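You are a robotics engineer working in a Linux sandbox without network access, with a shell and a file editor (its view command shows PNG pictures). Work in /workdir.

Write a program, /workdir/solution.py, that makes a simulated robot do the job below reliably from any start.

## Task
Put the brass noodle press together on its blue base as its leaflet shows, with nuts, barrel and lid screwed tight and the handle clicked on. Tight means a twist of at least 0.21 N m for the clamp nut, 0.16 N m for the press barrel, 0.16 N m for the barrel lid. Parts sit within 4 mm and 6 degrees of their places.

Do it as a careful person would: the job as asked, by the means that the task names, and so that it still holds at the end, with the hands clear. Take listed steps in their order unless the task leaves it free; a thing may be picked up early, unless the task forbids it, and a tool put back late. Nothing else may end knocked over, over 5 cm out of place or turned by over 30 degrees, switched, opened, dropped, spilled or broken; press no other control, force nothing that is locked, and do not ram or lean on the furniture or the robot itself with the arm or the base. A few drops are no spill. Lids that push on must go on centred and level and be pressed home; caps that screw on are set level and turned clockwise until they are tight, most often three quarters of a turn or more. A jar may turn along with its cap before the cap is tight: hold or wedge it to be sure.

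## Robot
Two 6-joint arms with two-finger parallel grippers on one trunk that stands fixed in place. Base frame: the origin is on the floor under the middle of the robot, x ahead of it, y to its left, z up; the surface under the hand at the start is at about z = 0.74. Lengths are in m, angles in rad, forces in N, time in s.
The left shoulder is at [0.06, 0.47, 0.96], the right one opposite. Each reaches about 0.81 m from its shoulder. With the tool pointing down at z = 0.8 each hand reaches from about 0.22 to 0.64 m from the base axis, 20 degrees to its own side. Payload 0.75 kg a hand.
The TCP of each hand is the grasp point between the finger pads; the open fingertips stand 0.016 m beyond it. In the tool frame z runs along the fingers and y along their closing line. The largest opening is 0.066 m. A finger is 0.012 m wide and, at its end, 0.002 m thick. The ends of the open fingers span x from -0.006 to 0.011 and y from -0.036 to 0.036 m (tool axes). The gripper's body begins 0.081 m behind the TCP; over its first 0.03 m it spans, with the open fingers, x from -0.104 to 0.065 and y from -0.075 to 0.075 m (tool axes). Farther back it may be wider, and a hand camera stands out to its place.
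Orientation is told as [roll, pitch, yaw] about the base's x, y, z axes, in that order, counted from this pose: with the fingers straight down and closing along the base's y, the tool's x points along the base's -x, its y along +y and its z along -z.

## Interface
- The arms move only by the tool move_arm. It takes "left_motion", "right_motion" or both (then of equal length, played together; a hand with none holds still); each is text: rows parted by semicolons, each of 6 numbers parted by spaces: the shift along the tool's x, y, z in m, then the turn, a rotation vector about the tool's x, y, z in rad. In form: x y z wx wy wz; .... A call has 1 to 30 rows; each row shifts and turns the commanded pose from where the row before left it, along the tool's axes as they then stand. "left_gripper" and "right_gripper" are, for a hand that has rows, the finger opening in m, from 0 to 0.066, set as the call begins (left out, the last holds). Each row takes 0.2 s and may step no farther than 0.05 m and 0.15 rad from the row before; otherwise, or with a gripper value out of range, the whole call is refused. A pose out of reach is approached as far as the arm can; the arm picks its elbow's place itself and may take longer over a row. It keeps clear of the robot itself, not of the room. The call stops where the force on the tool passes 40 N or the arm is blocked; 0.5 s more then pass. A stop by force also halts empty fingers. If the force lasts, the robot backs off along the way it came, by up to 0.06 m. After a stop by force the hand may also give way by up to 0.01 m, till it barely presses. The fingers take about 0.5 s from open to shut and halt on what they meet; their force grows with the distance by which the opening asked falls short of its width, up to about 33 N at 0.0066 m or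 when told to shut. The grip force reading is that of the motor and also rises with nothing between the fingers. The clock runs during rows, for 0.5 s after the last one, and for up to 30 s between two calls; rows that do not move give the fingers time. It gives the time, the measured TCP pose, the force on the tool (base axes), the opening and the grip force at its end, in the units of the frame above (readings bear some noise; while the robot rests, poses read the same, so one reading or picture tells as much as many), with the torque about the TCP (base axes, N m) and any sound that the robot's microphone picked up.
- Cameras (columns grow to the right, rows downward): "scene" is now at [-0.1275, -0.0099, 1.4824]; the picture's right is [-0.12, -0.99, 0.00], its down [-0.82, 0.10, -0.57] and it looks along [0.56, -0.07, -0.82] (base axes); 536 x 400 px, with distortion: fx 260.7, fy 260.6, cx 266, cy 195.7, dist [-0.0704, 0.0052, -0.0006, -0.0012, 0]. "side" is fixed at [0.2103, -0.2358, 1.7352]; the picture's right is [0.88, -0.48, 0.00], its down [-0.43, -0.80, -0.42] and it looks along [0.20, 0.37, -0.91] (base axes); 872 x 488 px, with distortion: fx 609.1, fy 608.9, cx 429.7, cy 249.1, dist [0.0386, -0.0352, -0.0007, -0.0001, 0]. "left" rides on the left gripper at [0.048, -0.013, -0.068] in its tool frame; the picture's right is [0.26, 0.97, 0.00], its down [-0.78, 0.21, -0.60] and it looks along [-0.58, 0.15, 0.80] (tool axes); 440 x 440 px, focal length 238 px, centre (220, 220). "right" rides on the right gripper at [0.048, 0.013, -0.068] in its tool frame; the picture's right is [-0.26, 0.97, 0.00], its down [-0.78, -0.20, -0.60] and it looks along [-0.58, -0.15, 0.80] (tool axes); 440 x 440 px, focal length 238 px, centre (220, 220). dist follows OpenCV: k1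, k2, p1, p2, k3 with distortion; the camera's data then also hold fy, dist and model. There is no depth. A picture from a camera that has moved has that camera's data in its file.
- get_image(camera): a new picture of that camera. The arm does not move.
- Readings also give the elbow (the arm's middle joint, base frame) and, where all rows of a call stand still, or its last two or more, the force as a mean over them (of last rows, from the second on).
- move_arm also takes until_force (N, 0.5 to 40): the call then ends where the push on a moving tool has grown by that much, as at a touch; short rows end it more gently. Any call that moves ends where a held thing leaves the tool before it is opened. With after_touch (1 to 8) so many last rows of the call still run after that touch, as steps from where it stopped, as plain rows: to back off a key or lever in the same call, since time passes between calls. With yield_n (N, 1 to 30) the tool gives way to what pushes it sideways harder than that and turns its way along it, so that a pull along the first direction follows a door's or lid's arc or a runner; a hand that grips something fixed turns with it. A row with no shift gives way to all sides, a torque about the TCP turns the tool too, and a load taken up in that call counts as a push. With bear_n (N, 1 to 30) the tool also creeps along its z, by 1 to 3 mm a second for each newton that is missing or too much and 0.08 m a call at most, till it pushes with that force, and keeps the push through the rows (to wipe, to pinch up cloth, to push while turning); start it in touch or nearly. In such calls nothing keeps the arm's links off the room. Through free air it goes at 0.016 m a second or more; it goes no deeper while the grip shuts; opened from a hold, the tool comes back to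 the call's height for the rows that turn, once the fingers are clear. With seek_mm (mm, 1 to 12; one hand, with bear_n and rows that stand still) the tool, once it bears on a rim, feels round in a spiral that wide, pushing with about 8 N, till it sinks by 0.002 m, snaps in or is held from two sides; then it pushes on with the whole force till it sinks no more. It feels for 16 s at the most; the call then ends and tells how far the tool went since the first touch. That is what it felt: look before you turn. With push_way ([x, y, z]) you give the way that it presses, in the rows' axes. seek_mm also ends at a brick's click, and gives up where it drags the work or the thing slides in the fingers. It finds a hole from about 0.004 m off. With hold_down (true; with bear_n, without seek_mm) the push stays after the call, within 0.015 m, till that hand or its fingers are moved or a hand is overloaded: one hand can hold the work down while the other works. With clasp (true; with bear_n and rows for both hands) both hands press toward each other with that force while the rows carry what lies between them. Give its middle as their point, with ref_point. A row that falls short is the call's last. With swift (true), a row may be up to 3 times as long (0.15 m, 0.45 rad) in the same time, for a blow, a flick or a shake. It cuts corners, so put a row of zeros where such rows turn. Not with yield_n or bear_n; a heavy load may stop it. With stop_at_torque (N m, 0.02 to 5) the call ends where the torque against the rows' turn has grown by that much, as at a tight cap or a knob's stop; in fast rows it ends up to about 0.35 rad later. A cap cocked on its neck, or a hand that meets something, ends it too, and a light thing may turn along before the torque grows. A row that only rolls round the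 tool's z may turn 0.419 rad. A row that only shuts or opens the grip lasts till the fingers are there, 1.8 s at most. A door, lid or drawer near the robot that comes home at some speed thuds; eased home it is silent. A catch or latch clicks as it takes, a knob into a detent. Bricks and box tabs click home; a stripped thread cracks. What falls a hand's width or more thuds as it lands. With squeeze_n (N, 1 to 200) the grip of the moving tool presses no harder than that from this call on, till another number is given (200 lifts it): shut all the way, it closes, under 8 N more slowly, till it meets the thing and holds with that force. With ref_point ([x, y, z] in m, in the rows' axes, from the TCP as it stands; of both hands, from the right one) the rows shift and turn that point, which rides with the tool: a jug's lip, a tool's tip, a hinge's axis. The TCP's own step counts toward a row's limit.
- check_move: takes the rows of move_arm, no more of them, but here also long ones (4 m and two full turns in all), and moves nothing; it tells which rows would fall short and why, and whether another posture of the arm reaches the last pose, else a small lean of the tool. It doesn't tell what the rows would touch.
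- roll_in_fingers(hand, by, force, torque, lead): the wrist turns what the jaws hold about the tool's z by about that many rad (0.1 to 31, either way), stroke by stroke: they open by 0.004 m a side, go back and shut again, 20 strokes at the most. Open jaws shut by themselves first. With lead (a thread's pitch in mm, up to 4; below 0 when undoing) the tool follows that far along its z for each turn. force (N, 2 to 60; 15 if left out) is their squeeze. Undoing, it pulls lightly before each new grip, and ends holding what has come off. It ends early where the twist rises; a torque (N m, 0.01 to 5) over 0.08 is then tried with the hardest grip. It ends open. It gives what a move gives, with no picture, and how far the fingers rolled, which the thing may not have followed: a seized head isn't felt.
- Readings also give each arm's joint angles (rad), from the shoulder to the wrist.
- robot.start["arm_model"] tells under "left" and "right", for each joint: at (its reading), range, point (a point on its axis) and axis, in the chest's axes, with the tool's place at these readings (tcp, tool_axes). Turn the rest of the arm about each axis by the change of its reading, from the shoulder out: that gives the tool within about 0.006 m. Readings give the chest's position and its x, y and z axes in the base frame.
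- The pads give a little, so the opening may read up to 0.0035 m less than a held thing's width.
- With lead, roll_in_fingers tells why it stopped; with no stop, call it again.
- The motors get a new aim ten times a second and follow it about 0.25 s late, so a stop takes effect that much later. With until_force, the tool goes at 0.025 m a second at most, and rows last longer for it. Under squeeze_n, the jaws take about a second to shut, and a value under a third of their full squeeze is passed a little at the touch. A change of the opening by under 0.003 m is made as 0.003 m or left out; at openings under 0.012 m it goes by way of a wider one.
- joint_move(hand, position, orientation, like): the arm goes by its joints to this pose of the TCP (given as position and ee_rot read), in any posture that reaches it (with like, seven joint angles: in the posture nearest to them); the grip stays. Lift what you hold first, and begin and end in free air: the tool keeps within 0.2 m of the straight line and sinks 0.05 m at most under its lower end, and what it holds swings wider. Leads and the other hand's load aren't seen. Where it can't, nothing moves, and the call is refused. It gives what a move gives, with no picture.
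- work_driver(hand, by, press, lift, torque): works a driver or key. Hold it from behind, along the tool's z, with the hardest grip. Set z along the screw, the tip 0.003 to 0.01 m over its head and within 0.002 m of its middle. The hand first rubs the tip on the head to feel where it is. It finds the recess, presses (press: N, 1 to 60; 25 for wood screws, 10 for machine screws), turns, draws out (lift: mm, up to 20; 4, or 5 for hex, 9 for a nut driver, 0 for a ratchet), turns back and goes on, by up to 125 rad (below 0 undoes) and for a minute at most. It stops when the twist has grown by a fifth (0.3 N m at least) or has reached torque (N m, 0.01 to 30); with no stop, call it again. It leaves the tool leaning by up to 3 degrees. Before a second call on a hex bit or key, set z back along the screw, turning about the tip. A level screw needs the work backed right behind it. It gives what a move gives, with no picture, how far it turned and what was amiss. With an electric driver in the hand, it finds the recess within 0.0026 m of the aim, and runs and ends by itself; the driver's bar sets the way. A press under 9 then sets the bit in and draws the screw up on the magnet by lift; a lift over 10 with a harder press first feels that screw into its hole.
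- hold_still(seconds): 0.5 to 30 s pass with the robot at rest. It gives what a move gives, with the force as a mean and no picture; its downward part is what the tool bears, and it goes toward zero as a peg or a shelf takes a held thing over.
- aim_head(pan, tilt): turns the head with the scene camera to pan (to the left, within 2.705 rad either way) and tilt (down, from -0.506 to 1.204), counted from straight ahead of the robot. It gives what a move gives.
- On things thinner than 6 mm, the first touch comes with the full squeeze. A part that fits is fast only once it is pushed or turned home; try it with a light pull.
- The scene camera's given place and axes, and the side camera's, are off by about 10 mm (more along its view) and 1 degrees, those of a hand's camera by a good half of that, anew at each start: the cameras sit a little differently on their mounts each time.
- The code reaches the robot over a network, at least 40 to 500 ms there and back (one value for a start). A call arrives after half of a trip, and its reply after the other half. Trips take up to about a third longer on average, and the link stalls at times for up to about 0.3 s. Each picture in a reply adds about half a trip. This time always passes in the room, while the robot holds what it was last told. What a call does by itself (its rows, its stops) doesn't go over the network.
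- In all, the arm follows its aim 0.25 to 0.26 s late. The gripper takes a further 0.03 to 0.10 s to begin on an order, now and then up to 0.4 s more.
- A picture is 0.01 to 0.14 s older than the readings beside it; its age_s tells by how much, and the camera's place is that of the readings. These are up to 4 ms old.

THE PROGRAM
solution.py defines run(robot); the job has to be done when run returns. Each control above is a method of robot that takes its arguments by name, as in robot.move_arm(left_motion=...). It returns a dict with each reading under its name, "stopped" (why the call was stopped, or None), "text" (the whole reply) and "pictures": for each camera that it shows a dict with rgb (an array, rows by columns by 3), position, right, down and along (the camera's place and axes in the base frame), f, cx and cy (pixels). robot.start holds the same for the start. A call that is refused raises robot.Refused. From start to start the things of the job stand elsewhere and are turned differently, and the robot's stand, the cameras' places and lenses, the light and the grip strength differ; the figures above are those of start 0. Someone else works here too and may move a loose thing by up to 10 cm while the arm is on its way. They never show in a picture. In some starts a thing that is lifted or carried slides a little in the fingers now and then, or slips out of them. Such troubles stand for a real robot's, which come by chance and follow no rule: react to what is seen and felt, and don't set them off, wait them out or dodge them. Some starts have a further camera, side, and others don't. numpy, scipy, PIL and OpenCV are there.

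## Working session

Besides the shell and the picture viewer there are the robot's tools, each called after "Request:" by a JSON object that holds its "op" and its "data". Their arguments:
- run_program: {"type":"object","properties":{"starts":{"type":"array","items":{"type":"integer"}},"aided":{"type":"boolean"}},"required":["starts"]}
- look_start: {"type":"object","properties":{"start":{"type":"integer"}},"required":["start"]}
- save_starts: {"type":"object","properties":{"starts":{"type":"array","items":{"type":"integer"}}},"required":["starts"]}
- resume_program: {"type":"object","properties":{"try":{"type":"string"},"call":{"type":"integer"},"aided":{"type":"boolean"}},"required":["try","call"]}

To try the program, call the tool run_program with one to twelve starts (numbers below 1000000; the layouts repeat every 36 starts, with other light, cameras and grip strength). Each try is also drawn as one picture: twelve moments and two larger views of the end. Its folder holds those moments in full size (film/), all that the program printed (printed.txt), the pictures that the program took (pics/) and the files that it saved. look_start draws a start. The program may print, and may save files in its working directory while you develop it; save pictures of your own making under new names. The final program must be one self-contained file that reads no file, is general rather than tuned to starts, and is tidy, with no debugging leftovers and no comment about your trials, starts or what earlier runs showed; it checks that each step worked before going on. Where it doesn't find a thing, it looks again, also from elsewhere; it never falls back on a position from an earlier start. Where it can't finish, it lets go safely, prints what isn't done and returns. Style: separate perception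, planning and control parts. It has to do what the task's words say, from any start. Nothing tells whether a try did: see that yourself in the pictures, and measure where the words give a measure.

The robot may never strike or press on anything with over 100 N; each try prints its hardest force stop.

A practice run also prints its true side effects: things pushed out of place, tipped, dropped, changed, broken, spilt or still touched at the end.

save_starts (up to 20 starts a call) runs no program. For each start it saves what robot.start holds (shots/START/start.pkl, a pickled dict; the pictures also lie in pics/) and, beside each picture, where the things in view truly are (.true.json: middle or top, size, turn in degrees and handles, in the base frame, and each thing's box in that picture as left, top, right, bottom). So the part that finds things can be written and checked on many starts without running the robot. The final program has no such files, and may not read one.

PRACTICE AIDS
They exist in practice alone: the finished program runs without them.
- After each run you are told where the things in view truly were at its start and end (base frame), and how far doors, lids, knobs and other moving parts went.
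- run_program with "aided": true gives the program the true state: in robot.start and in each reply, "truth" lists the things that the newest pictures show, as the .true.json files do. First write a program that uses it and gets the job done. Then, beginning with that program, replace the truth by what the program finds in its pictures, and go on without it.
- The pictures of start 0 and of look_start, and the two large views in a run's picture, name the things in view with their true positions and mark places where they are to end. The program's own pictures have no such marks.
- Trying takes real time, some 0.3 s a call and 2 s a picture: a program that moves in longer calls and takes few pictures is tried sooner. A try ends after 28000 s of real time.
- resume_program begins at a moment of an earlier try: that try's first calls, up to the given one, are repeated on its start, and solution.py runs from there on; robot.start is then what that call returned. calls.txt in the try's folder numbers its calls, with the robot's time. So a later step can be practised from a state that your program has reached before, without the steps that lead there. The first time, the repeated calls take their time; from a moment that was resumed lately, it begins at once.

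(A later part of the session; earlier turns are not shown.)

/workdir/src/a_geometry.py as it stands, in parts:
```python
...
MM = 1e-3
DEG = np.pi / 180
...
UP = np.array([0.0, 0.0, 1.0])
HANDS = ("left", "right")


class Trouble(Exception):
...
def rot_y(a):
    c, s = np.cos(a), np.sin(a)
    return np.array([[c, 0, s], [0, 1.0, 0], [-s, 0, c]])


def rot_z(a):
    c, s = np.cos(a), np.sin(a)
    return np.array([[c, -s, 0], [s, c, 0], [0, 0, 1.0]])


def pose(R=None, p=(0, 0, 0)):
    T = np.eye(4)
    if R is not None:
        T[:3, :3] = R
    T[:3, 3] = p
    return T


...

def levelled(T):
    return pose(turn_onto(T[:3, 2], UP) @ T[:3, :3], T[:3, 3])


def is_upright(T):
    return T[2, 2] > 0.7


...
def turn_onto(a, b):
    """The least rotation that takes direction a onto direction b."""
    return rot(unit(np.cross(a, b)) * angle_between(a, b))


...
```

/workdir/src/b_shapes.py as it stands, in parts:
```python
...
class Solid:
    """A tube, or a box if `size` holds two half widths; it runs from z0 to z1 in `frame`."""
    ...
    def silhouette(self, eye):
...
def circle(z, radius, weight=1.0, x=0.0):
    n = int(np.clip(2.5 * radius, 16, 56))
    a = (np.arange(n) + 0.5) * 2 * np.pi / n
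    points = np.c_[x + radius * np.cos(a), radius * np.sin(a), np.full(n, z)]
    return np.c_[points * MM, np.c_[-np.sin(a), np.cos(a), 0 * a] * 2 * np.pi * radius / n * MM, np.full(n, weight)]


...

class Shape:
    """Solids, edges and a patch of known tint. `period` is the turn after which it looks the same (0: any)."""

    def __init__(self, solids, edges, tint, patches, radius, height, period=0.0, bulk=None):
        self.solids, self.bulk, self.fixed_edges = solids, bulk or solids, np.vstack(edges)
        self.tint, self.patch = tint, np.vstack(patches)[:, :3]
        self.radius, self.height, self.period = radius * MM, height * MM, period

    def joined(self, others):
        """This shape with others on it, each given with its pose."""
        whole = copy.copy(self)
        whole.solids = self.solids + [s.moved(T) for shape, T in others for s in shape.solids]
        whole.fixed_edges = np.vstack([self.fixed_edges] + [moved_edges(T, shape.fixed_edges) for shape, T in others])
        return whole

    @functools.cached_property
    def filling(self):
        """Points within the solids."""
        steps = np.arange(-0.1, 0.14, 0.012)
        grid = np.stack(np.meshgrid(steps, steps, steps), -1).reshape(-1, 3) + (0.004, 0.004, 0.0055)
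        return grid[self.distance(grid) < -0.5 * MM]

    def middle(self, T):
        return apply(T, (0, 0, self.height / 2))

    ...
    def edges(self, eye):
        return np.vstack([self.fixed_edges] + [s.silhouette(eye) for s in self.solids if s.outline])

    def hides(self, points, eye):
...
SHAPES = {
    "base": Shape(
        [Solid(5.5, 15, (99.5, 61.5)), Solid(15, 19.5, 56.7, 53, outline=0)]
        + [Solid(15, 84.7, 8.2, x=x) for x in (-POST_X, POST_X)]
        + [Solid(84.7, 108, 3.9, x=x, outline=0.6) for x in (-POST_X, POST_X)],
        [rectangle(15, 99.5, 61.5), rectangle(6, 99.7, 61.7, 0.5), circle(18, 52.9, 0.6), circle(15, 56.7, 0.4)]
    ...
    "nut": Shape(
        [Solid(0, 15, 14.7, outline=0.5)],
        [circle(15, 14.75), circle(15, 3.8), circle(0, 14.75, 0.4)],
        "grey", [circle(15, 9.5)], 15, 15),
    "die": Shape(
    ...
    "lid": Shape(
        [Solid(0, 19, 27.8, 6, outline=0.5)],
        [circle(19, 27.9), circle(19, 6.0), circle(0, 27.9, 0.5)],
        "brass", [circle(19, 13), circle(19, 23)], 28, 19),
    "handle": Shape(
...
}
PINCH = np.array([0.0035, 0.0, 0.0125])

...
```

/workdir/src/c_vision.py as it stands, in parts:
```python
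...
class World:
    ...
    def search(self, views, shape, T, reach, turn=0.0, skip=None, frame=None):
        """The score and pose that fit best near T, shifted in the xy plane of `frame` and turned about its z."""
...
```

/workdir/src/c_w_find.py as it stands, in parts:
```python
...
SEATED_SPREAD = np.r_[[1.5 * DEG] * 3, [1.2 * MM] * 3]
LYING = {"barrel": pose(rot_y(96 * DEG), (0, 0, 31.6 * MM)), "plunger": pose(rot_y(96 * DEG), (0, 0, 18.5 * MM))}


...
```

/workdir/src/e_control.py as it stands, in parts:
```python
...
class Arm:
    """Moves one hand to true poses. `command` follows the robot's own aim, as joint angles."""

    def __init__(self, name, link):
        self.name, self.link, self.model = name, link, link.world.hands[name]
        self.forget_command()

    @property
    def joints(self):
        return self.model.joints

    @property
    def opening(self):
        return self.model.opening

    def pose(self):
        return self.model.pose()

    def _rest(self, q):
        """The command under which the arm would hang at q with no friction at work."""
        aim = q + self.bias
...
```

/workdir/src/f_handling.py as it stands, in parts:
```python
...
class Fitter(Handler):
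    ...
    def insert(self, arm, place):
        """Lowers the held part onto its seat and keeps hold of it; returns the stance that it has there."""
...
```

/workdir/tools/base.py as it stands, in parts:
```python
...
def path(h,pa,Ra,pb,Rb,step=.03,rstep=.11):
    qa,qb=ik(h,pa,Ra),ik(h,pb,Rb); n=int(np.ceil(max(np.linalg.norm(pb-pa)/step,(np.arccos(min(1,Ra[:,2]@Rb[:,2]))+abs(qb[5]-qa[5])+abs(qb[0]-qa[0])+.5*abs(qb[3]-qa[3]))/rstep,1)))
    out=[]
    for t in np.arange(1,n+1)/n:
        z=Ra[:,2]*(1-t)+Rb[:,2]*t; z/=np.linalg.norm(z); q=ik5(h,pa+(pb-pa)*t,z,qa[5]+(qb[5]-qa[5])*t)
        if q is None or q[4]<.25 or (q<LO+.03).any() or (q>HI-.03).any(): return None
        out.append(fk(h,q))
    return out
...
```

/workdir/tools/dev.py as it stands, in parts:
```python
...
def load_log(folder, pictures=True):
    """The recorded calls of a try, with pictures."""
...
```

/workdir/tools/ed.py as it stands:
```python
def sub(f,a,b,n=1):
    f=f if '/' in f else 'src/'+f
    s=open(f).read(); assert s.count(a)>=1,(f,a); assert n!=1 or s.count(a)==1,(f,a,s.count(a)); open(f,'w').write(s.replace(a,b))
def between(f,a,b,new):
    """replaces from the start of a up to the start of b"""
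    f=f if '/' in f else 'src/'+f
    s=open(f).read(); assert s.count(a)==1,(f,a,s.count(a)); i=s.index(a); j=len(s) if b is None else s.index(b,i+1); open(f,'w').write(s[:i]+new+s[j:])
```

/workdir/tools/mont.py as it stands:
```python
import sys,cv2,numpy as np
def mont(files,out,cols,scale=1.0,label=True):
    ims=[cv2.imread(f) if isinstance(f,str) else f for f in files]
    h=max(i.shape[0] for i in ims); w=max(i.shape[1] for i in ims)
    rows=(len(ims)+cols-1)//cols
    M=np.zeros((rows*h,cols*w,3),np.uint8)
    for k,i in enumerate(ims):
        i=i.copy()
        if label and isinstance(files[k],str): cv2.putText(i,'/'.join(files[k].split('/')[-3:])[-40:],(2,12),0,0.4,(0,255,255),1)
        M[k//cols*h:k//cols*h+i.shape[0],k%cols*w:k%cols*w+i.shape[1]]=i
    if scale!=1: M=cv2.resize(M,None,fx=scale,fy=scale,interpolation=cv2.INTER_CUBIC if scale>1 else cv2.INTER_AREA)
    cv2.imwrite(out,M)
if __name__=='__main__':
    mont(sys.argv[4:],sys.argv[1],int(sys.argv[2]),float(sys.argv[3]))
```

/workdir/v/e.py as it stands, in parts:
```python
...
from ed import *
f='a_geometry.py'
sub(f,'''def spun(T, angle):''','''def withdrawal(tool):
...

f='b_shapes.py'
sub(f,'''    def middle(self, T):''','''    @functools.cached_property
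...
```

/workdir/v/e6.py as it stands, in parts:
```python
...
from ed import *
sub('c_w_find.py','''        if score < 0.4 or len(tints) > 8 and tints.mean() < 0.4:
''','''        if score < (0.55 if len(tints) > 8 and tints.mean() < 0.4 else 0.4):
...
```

View /workdir/v/m.png

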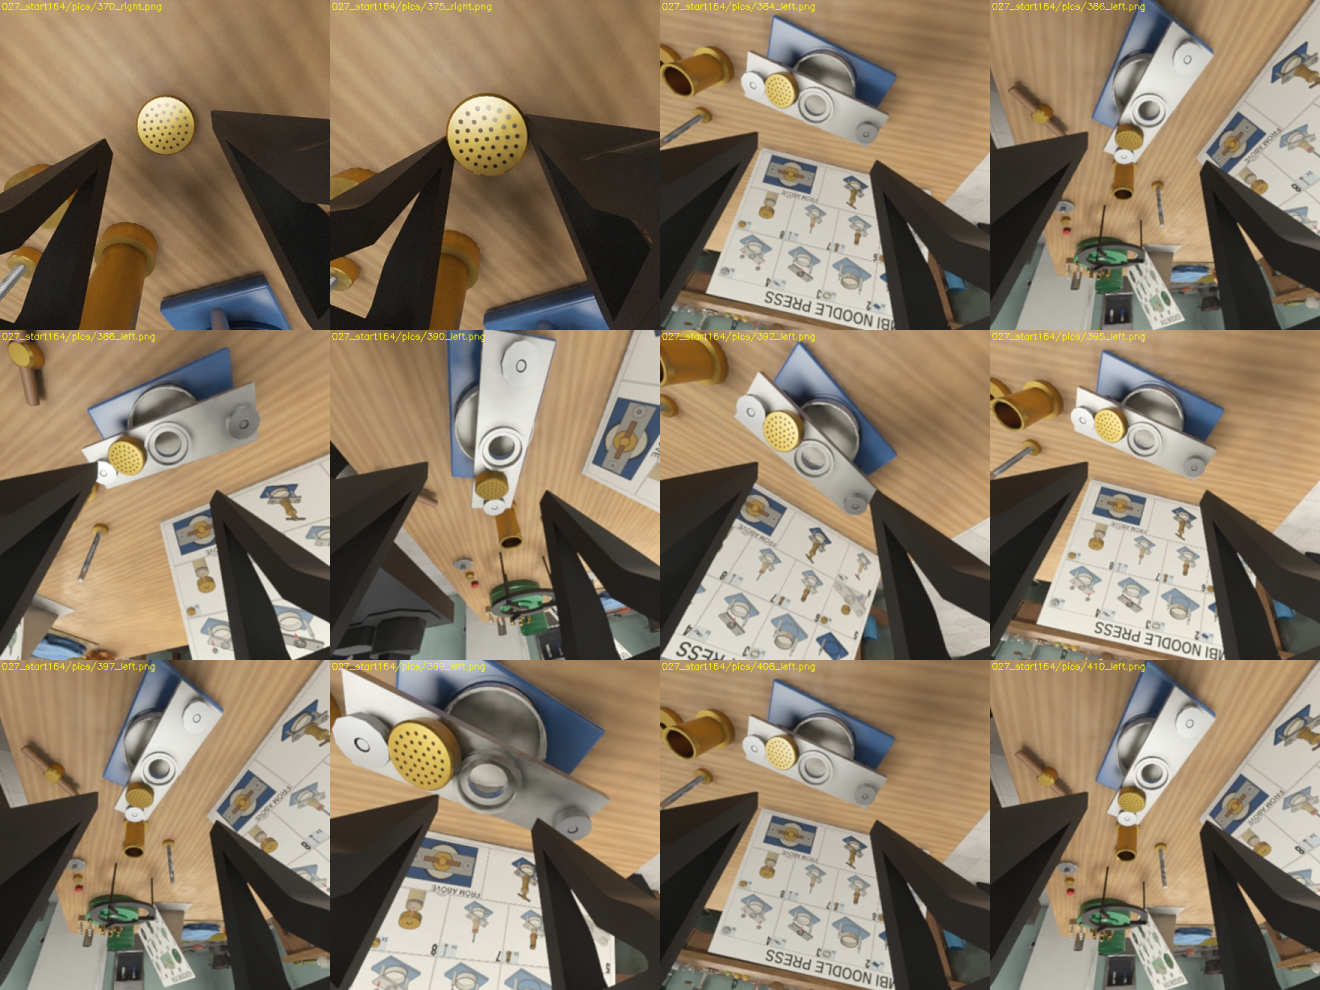

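```bash
cd /workdir && python3 - <<'E'
import glob,re,sys
sys.path.insert(0,'tools')
from mont import mont
out=[]
for s in (148,165,169,171,172,176):
    fs=sorted(glob.glob(f'runs/027_start{s}/pics/*_left.png')+glob.glob(f'runs/027_start{s}/pics/*_right.png'))
    n=[int(re.search(r'(\d+)_\w+\.png',f).group(1)) for f in fs]
    k=0
    pick=[]
    while k<len(n)-3:
        if n[k]>68 and n[k+1]-n[k]<=3 and n[k+2]-n[k+1]<=3 and n[k]-n[k-1]>3: pick.append(k); k+=3
        else: k+=1
    print(s,[(n[k-1],n[k]) for k in pick])
    for k in pick[:(1 if s==148 else 5)]: out+= [fs[k-1],fs[k]]
mont(out,'v/m.png',6,0.55)
E
```

```text
148 [(132, 136)]
165 [(64, 69), (120, 124), (146, 150), (400, 406), (437, 449), (459, 466), (546, 553), (603, 611)]
169 [(352, 358), (415, 423), (470, 474), (564, 569)]
171 [(134, 141), (251, 258), (282, 286), (399, 404), (519, 525)]
172 [(74, 78), (97, 101), (112, 121), (128, 138), (382, 388), (428, 435)]
176 [(78, 84), (310, 317), (433, 439), (450, 455), (508, 514), (610, 617)]
```

View /workdir/v/m.png

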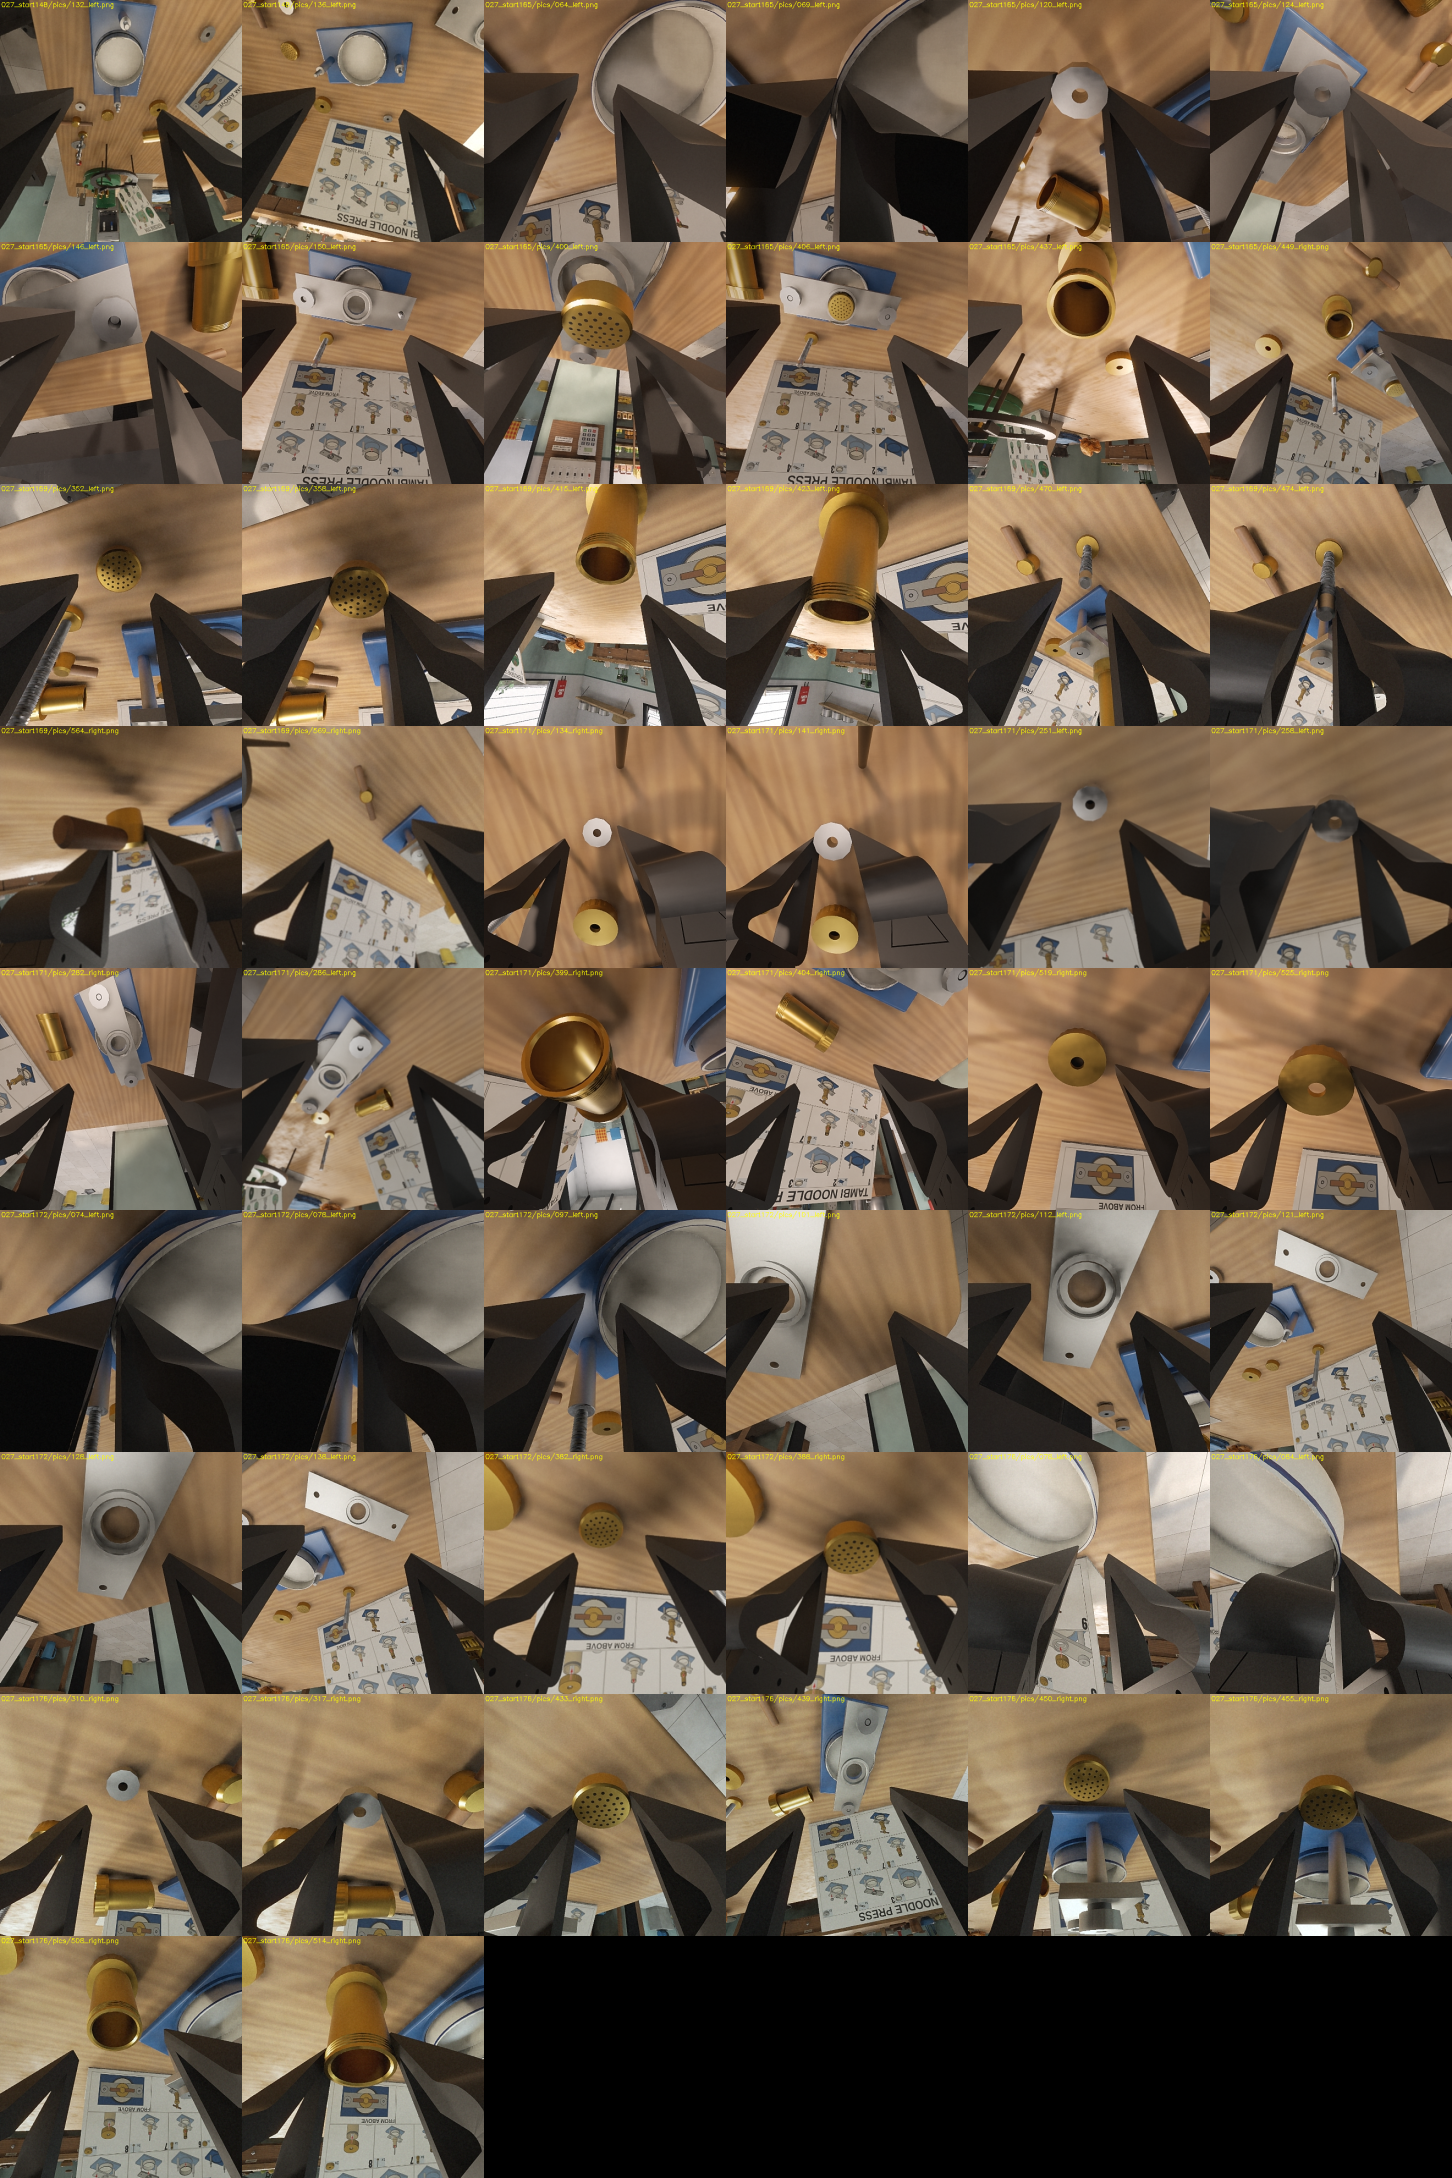

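```bash
cd /workdir && grep -h DROP runs/026_start*/dev.txt | cut -c1-220; ls runs/026_start4/pics | grep png | tr '\n' ' ' | sed 's/_right.png/r/g; s/_left.png/l/g'; nproc; free -g | head -2
```

```text
DROP nut 1 66 from [ 0.231 -0.249  0.839] tool tilt 15 None
DROP nut 2 91 from [0.323 0.009 0.854] tool tilt 1 None
DROP die 112 from [ 0.393 -0.305  0.856] tool tilt 1 None
DROP lid 131 from [ 0.566 -0.229  0.883] tool tilt 1 None
DROP handle 151 from [ 0.305 -0.224  0.849] tool tilt 1 None
DROP plunger 170 from [ 0.458 -0.23   0.84 ] tool tilt 1 None
DROP bridge 191 from [0.261 0.227 0.844] tool tilt 1 None
DROP dish 210 from [0.445 0.204 0.804] tool tilt 1 None
DROP nut 1 67 from [0.252 0.037 0.836] tool tilt 0 None
DROP nut 2 86 from [0.218 0.316 0.858] tool tilt 15 None
DROP die 108 from [ 0.309 -0.223  0.857] tool tilt 1 None
DROP lid 127 from [ 0.429 -0.256  0.883] tool tilt 2 None
DROP handle trouble the handle is not where it was
DROP plunger 152 from [ 0.525 -0.226  0.839] tool tilt 1 None
DROP bridge 173 from [0.292 0.202 0.844] tool tilt 1 None
DROP dish 192 from [0.494 0.263 0.803] tool tilt 0 None
DROP nut 1 64 from [ 0.331 -0.157  0.836] tool tilt 1 {'centre': [0.357, -0.115, 0.748], 'size': [0.03, 0.03, 0.015], 'yaw': 121.0, 'tilt': 180}
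DROP nut 2 84 from [0.589 0.092 0.852] tool tilt 22 None
DROP die 107 from [ 0.416 -0.184  0.851] tool tilt 1 None
DROP lid 127 from [ 0.571 -0.125  0.877] tool tilt 14 None
DROP handle 145 from [ 0.319 -0.226  0.849] tool tilt 1 None
DROP plunger 162 from [ 0.339 -0.301  0.845] tool tilt 1 None
DROP bridge 180 from [0.343 0.239 0.843] tool tilt 1 None
DROP dish 199 from [0.526 0.25  0.803] tool tilt 0 None
000l 000r 000_scene.png 000_side.png 006_scene.png 010l 013l 015l 017l 020l 023l 026l 028l 031l 037r 040r 042r 044r 047r 050r 052r 055r 057r 060r 063r 066r 070r 079r 081r 084r 089l 095l 103l 105l 107l 113r 121r 129r 131r 134r 136r 144r 151r 154r 156r 159r 164r 172r 174r 176r 178r 183r 190r 192r 195r 198l 202l 210l 212l 214l 217l 223l 230l 233l 235l 2
               total        used        free      shared  buff/cache   available
Mem:               3           0           3           0           0           3
```

```bash
cd /workdir && cat src/*.py tools/dev.py > v/lib.py && python3 - <<'E'
import sys; sys.path.insert(0,'v')
from lib import *
start,calls=load_log('runs/026_start4',False)
for i,(n,k,r) in enumerate(calls):
    if 55<i<135 and n=='get_image': print(i+1,n,k,[t['name'][-6:] for t in r.get('truth',[])] if 'truth' in r else None)
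print([ (i+1,len(r.get('truth',[]))) for i,(n,k,r) in enumerate(calls) if n!='get_image'][50:90])
print(calls[63][2]['truth'][0])
E
p=runs/026_start4/pics; python3 - <<'E'
import cv2,glob,sys
sys.path.insert(0,'tools')
from mont import mont
fs=[f'runs/026_start4/pics/{n}.png' for n in ('079_right','081_right','084_right','103_left','105_left','107_left','129_right','131_right','134_right','151_right','154_right','156_right')]
mont(fs,'v/m.png',4,0.9)
E
```

```text
60 get_image {'camera': 'right'} ['s base', 'l dish', 'bridge', 'ed die', 'lunger', 'mp nut', 'mp nut', 'barrel', 'el lid', 'handle', 'reader', ' stand', 'er cap', 'k knob']
62 get_image {'camera': 'right'} ['s base', 'l dish', 'bridge', 'ed die', 'lunger', 'mp nut', 'mp nut', 'barrel', 'el lid', 'handle', 'reader', ' stand', 'er cap', 'k knob']
64 get_image {'camera': 'right'} ['s base', 'l dish', 'bridge', 'ed die', 'lunger', 'mp nut', 'mp nut', 'barrel', 'el lid', 'handle', 'reader', ' stand', 'er cap', 'k knob']
68 get_image {'camera': 'left'} ['s base', 'l dish', 'bridge', 'ed die', 'lunger', 'mp nut', 'mp nut', 'barrel', 'el lid', 'handle', 'eaflet', ' stand', 'er cap', 'reader', 'k knob']
73 get_image {'camera': 'left'} ['s base', 'l dish', 'bridge', 'ed die', 'lunger', 'mp nut', 'mp nut', 'barrel', 'el lid', 'handle', 'eaflet', ' stand', 'er cap', 'reader', 'k knob']
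80 get_image {'camera': 'left'} []
82 get_image {'camera': 'left'} []
84 get_image {'camera': 'left'} []
89 get_image {'camera': 'right'} []
96 get_image {'camera': 'right'} []
103 get_image {'camera': 'right'} []
105 get_image {'camera': 'right'} []
107 get_image {'camera': 'right'} []
109 get_image {'camera': 'right'} []
116 get_image {'camera': 'right'} []
123 get_image {'camera': 'right'} []
125 get_image {'camera': 'right'} []
127 get_image {'camera': 'right'} []
130 get_image {'camera': 'right'} []
134 get_image {'camera': 'right'} []
[(79, 0), (81, 0), (83, 0), (85, 0), (86, 0), (87, 0), (88, 0), (90, 0), (91, 0), (92, 0), (93, 0), (94, 0), (95, 0), (97, 0), (98, 0), (99, 0), (100, 0), (101, 0), (102, 0), (104, 0), (106, 0), (108, 0), (110, 0), (111, 0), (112, 0), (113, 0), (114, 0), (115, 0), (117, 0), (118, 0), (119, 0), (120, 0), (121, 0), (122, 0), (124, 0), (126, 0), (128, 0), (129, 0), (131, 0), (132, 0)]
{'name': 'press base', 'centre': [0.419, 0.006, 0.794], 'size': [0.2, 0.124, 0.109], 'yaw': -83.0, 'tilt': 0, 'foot_top_z': [0.74, 0.849]}
```

View /workdir/v/m.png

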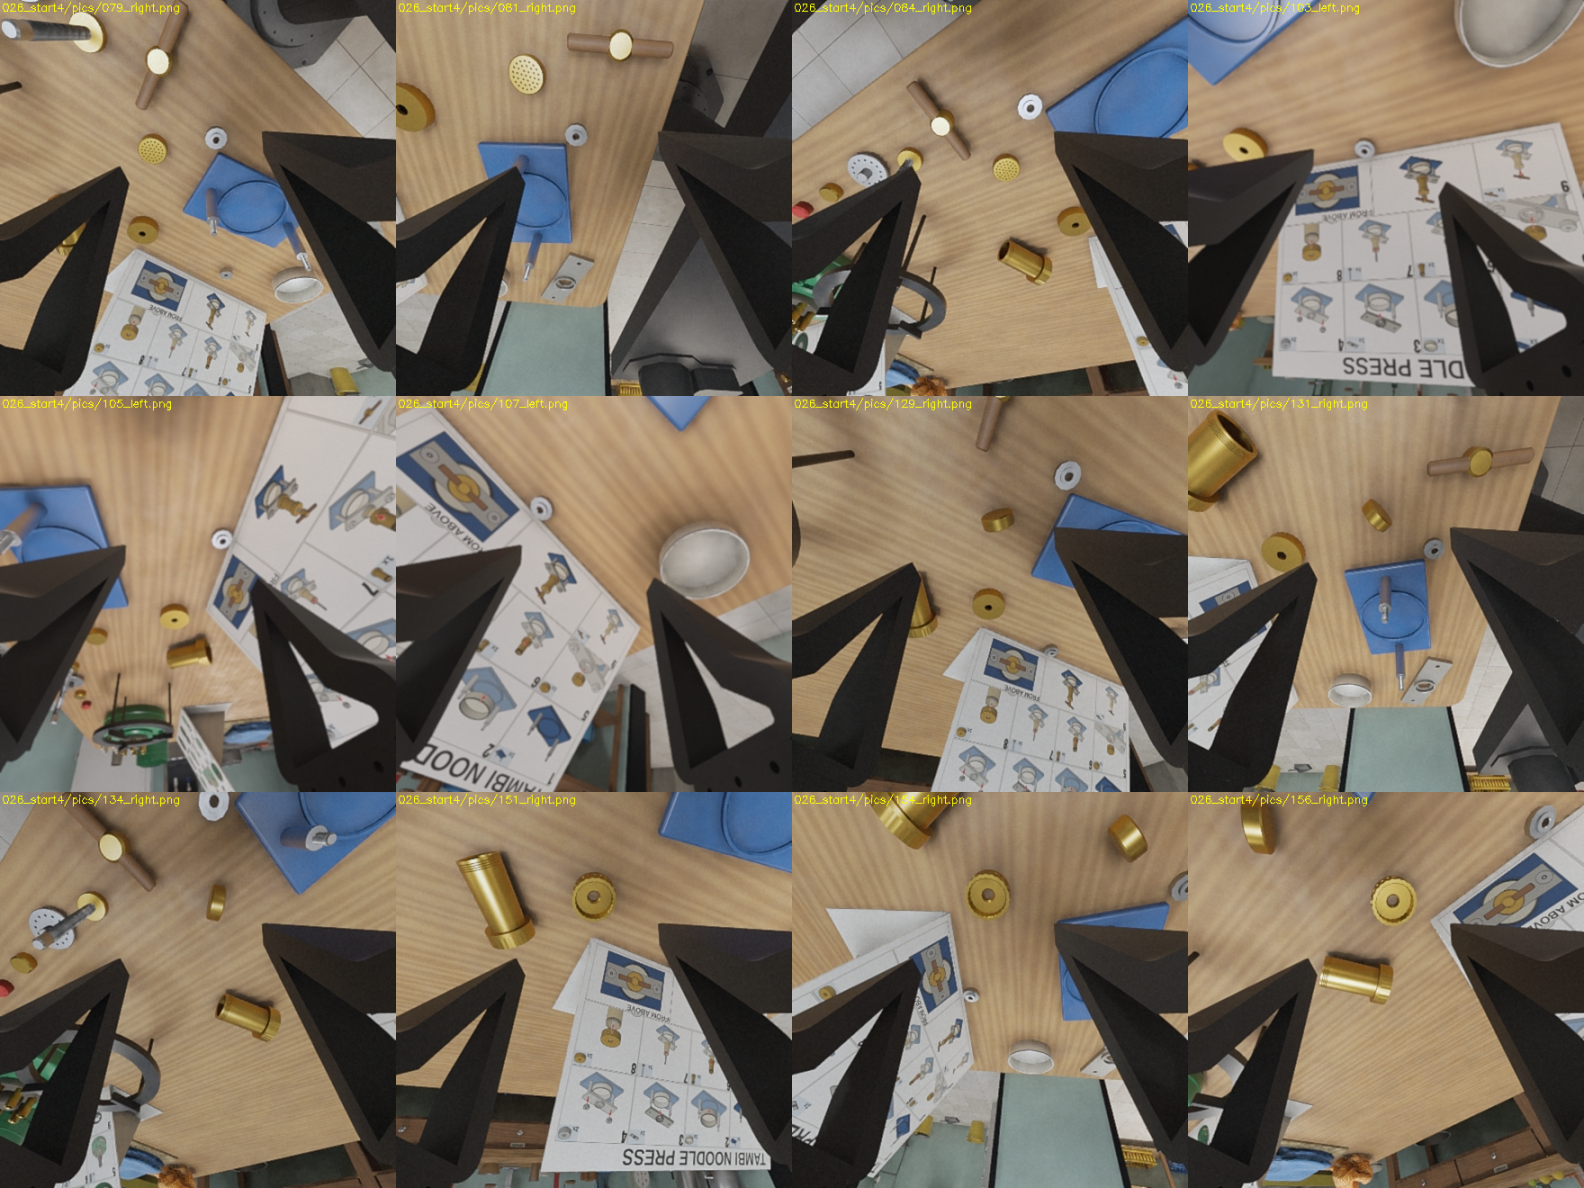

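```bash
cd /workdir && python3 - <<'E'
import cv2,sys,numpy as np
sys.path.insert(0,'tools')
from mont import mont
def crop(f,x,y,r=32):
    im=cv2.imread('runs/026_start4/pics/'+f+'.png'); x=int(x/0.9);y=int(y/0.9)
    return cv2.resize(im[max(0,y-r):y+r,max(0,x-r):x+r],(320,320),interpolation=cv2.INTER_CUBIC)
ims=[crop('084_right',1030-792,107),crop('129_right',1067-792,474-396),crop('129_right',997-792,520-396),crop('131_right',1377-1188,514-396),crop('151_right',593-396,896-792),crop('154_right',988-792,894-792),crop('156_right',1393-1188,901-792),crop('154_right',1128-792,838-792)]
mont(ims,'v/m.png',4,1)
E
cat tools/p2.py | head -40; cat tools/seg.sh
```

```text
import glob,sys,time
exec(''.join(open(f).read() for f in sorted(glob.glob('/workdir/src/[a-d]*.py')))+open('/workdir/tools/dev.py').read())
for n in map(int,sys.argv[1:]):
    start,P=shot(n); t0=time.time()
    P={**_pickle.load(open('/workdir/v/leaf.pkl','rb')).get(n,{}),**P}
    if 'leaflet' not in P: P['leaflet']=pose(rot_z(-np.pi/2),(max([P['base'][0,3]+.2]+[P[k][0,3]+.15 for k in PARTS if abs(P[k][1,3]-P['base'][1,3]-.04)<.23]),P['base'][1,3]+.04,TABLE))
    W=World(start,list(P)); pl=Planner(W); out=[]
    for k,T in P.items(): W.put(W[k],T,on_table_spread(.001))
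    ex=P['stand'][0,3]-.245 if 'stand' in P else min(P[k][0,3] for k in PARTS if k in P)-.05; ly=max(P[k][1,3] for k in PARTS if k in P)+.07
    W.table=cv2.convexHull(np.float32([(ex,ly),(ex,-.6),(.9,-.6),(.9,ly)]))
    for name,seat in SEATS.items():
        if name not in P: out.append(name+' ?'); continue
        t=W[name]; s=name[:3]+' '
        try:
            for k in range(7):
                m=pl.next_move(t,2.5+2*k); st=m.start.stance(m.hand,m.grasp); g=m.goal.stance(m.hand,m.grasp)
                s+='%s%.0f'%(m.hand.name[0],m.cost)+('' if is_upright(m.goal.T) else 'L')
                W.put(m.goal.thing,m.goal.T,on_table_spread(.001))
                if m.goal.thing is not t: s+='(%s)'%m.goal.thing.name
                if m.goal.T[2,3]>TABLE+.01 and is_upright(m.goal.T): break
                s+='>'
            s+=' t%.0f'%(angle_between(g.tool[:3,2],-UP)/DEG)
            if seat.pitch: h=pl.hold_in_place(t); s+=' s%.0f/%.0f'%(g.stroke/DEG,h.start.stance(h.hand,h.grasp).stroke/DEG)
        except Trouble as e:
            s+='FAIL'; here=Place(pl,t,t.pose()); se=pl.seat_place(t)
            f=lambda p,ly:[(h.name[0],round(angle_between(p.stance(h,g).tool[:3,2],-UP)/DEG),round(p.stance(h,g).cost,1)) for h in W.hands.values() for g in grasps_for(t.kind,ly) if p.stance(h,g).cost<np.inf]
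            print('   ',n,name,'at',t.place,'axis',t.pose()[:3,2],'leaf',P['leaflet'][:2,3],'here',f(here,not is_upright(here.T))[:8],'seat',f(se,False)[:8],'spots',len(pl.free_spots(t,t.place,[np.eye(4)])))
        W.put(t,pl.seat_pose(name,seat.home),on_table_spread(.001)); out.append(s)
    print(n,'%.0fs'%(time.time()-t0),' | '.join(out),flush=True)
#!/bin/bash
# seg.sh folder first last : dev.txt lines between two call numbers
awk -v a=$2 -v b=$3 '{ if ($1 ~ /^[0-9]+$/) n=$1+0; if (n>=a && n<=b) print }' /workdir/runs/$1/dev.txt | grep -v "stops so far" | cut -c1-${4:-190}
```

View /workdir/v/m.png

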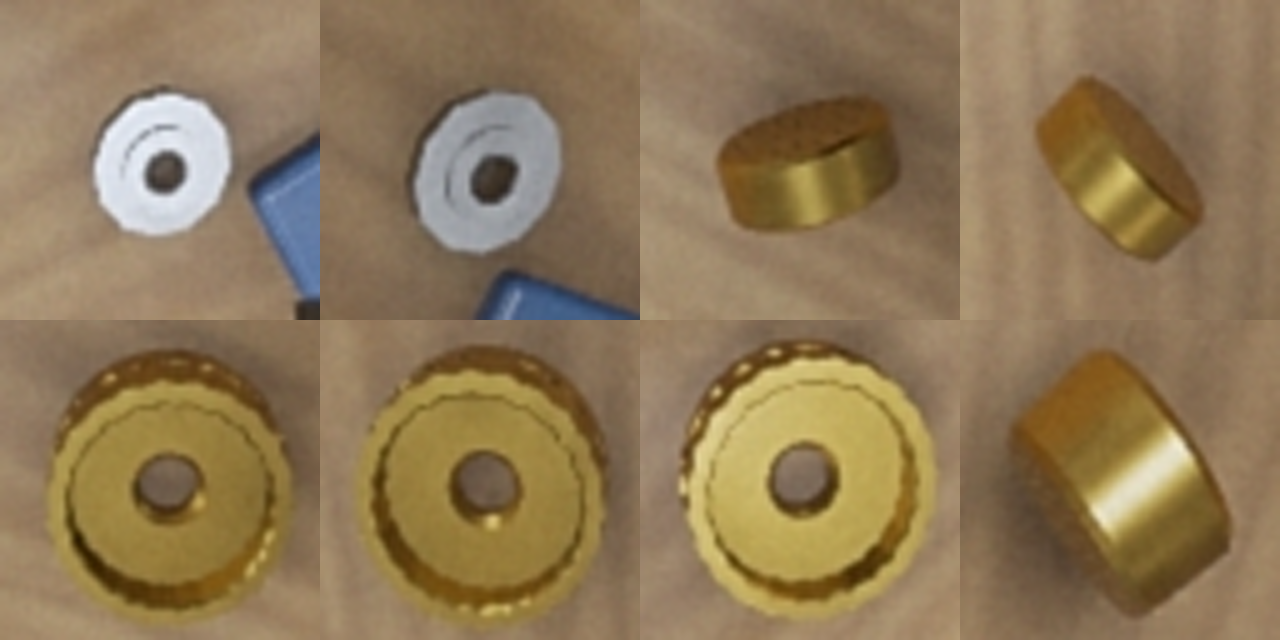

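```bash
cd /workdir && python3 - <<'E'
import sys; sys.path.insert(0,'tools')
from ed import *
sub('a_geometry.py','''def levelled(T):
    return pose(turn_onto(T[:3, 2], UP) @ T[:3, :3], T[:3, 3])


def is_upright(T):
    return T[2, 2] > 0.7
''','''def attitude(T):
    """UPRIGHT, LYING or FLIPPED, whichever a pose is nearest to."""
    return UPRIGHT if T[2, 2] > 0.7 else FLIPPED if T[2, 2] < -0.7 else LYING
''')
sub('a_geometry.py','''HANDS = ("left", "right")
''','''HANDS = ("left", "right")
UPRIGHT, LYING, FLIPPED = range(3)
''')
between('b_shapes.py','class Shape:','    def joined','''class Shape:
    """Solids, edges and a patch of known tint. `period` is the turn after which it looks the same (0: any).

    `underside` holds edges that show only from below, and `bulk` the solids that a hand has to keep clear of.
    """

    def __init__(self, solids, edges, tint, patches, radius, height, period=0.0, bulk=None, underside=()):
        self.solids, self.bulk = solids, bulk or solids
        self.fixed_edges, self.underside = np.vstack(edges), list(underside)
        self.tint, self.patch = tint, np.vstack(patches)[:, :3]
        self.radius, self.height, self.period = radius * MM, height * MM, period

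''')
sub('b_shapes.py','''        return np.vstack([self.fixed_edges] + [s.silhouette(eye) for s in self.solids if s.outline])
''','''        silhouettes = [s.silhouette(eye) for s in self.solids if s.outline]
        return np.vstack([self.fixed_edges] + silhouettes + (self.underside if eye[2] < 0 else []))
''')
sub('b_shapes.py','''    def middle(self, T):
''','''    @property
    def upside_down(self):
        return pose(rot_y(np.pi), UP * self.height)

    def middle(self, T):
''')
sub('b_shapes.py','''        [Solid(0, 15, 14.7, outline=0.5)],
        [circle(15, 14.75), circle(15, 3.8), circle(0, 14.75, 0.4)],
        "grey", [circle(15, 9.5)], 15, 15),''','''        [Solid(4.5, 15, 14.7, outline=0.5), Solid(0, 15, 8.5, outline=0)],
        [circle(15, 14.75), circle(15, 3.8), circle(4.5, 14.75, 0.4)],
        "grey", [circle(15, 9.5)], 15, 15, bulk=[Solid(0, 15, 14.7)],
        underside=[circle(4.5, 14.75, 0.6), circle(0, 3.8), circle(0, 8.5, 0.4)]),''')
sub('b_shapes.py','''        [Solid(0, 19, 27.8, 6, outline=0.5)],
        [circle(19, 27.9), circle(19, 6.0), circle(0, 27.9, 0.5)],
        "brass", [circle(19, 13), circle(19, 23)], 28, 19),''','''        [Solid(0, 19, 27.8, 22.7, outline=0.5), Solid(11.5, 19, 27.8, 6, outline=0)],
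        [circle(19, 27.9), circle(19, 6.0), circle(0, 27.9, 0.5)],
        "brass", [circle(19, 13), circle(19, 23)], 28, 19, bulk=[Solid(0, 19, 27.8, 6)],
        underside=[circle(0, 27.9, 0.3), circle(0, 22.7, 0.8), circle(11.5, 6.0), circle(11.5, 22.6, 0.5)]),''')
sub('b_shapes.py','''PINCH = np''','''
# How parts rest on the table other than upright.
ON_SIDE = {kind: pose(rot_y(lean * DEG) @ rot_z(spin * DEG), UP * height * MM) for kind, (lean, spin, height) in {
    "nut": (90, 0, 14.5), "die": (90, 0, 20.4), "barrel": (96, 0, 31.6), "plunger": (96, 0, 18.5),
    "lid": (90, 0, 27.8), "handle": (90, 90, 14)}.items()}
ON_TOP = {kind: SHAPES[kind].upside_down for kind in ("nut", "barrel", "lid")}

PINCH = np''')
sub('c_w_find.py','''LYING = {"barrel": pose(rot_y(96 * DEG), (0, 0, 31.6 * MM)), "plunger": pose(rot_y(96 * DEG), (0, 0, 18.5 * MM))}
''','')
E
grep -n "is_upright\|LYING\|levelled" src/*.py tools/*.py exp/full.py | cut -c1-170
```

```text
src/a_geometry.py:22:UPRIGHT, LYING, FLIPPED = range(3)
src/a_geometry.py:95:    """UPRIGHT, LYING or FLIPPED, whichever a pose is nearest to."""
src/a_geometry.py:96:    return UPRIGHT if T[2, 2] > 0.7 else FLIPPED if T[2, 2] < -0.7 else LYING
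src/c_w_find.py:105:    if kind in LYING:
src/c_w_find.py:106:        ways.append((LYING[kind], np.arange(0, 360, 5) * DEG))
src/c_w_find.py:150:        turn = min(reach, 0.012) / max(shape.radius, shape.height) if shape.period or not is_upright(T) else 0.0
src/c_w_find.py:274:        turn = reach / max(thing.shape.radius, thing.shape.height) if thing.shape.period or not is_upright(T) else 0.0
src/d_plan.py:87:    if not is_upright(T):
src/d_plan.py:234:            for grasp in grasps_for(thing.kind, not (is_upright(start.T) and is_upright(goal.T))):
src/d_plan.py:269:        return pose(levelled(T)[:3, :3]) if is_upright(T) else pose(rot_z(heading(T[:3, 2]))) @ LYING[thing.kind]
src/d_plan.py:274:        lying = not is_upright(here.T)
src/d_plan.py:299:            T = pose(rot_z(heading(shoulder - spot[:3, 3]))) @ LYING[part.kind]
src/d_plan.py:306:                   for grasp in grasps_for(part.kind, not is_upright(place.T)) for hand in self.world.hands.values())
tools/p2.py:17:                s+='%s%.0f'%(m.hand.name[0],m.cost)+('' if is_upright(m.goal.T) else 'L')
tools/p2.py:20:                if m.goal.T[2,3]>TABLE+.01 and is_upright(m.goal.T): break
tools/p2.py:27:            print('   ',n,name,'at',t.place,'axis',t.pose()[:3,2],'leaf',P['leaflet'][:2,3],'here',f(here,not is_upright(here.T))[:8],'seat',f(se,False)[:8
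exp/full.py:6:        if isinstance(x, Move): return 'move(%s %s c%.1f tilt%.0f%s)' % (x.start.thing.name, x.hand.name, x.cost, angle_between(x.start.stance(x.hand, x.gra
exp/full.py:26:            if name in ('survey', 'find_missing') and _time.process_time() - t0 > .5: log('      things', '; '.join('%s %s%s' % (t.name, t.shape.middle(t.p
```

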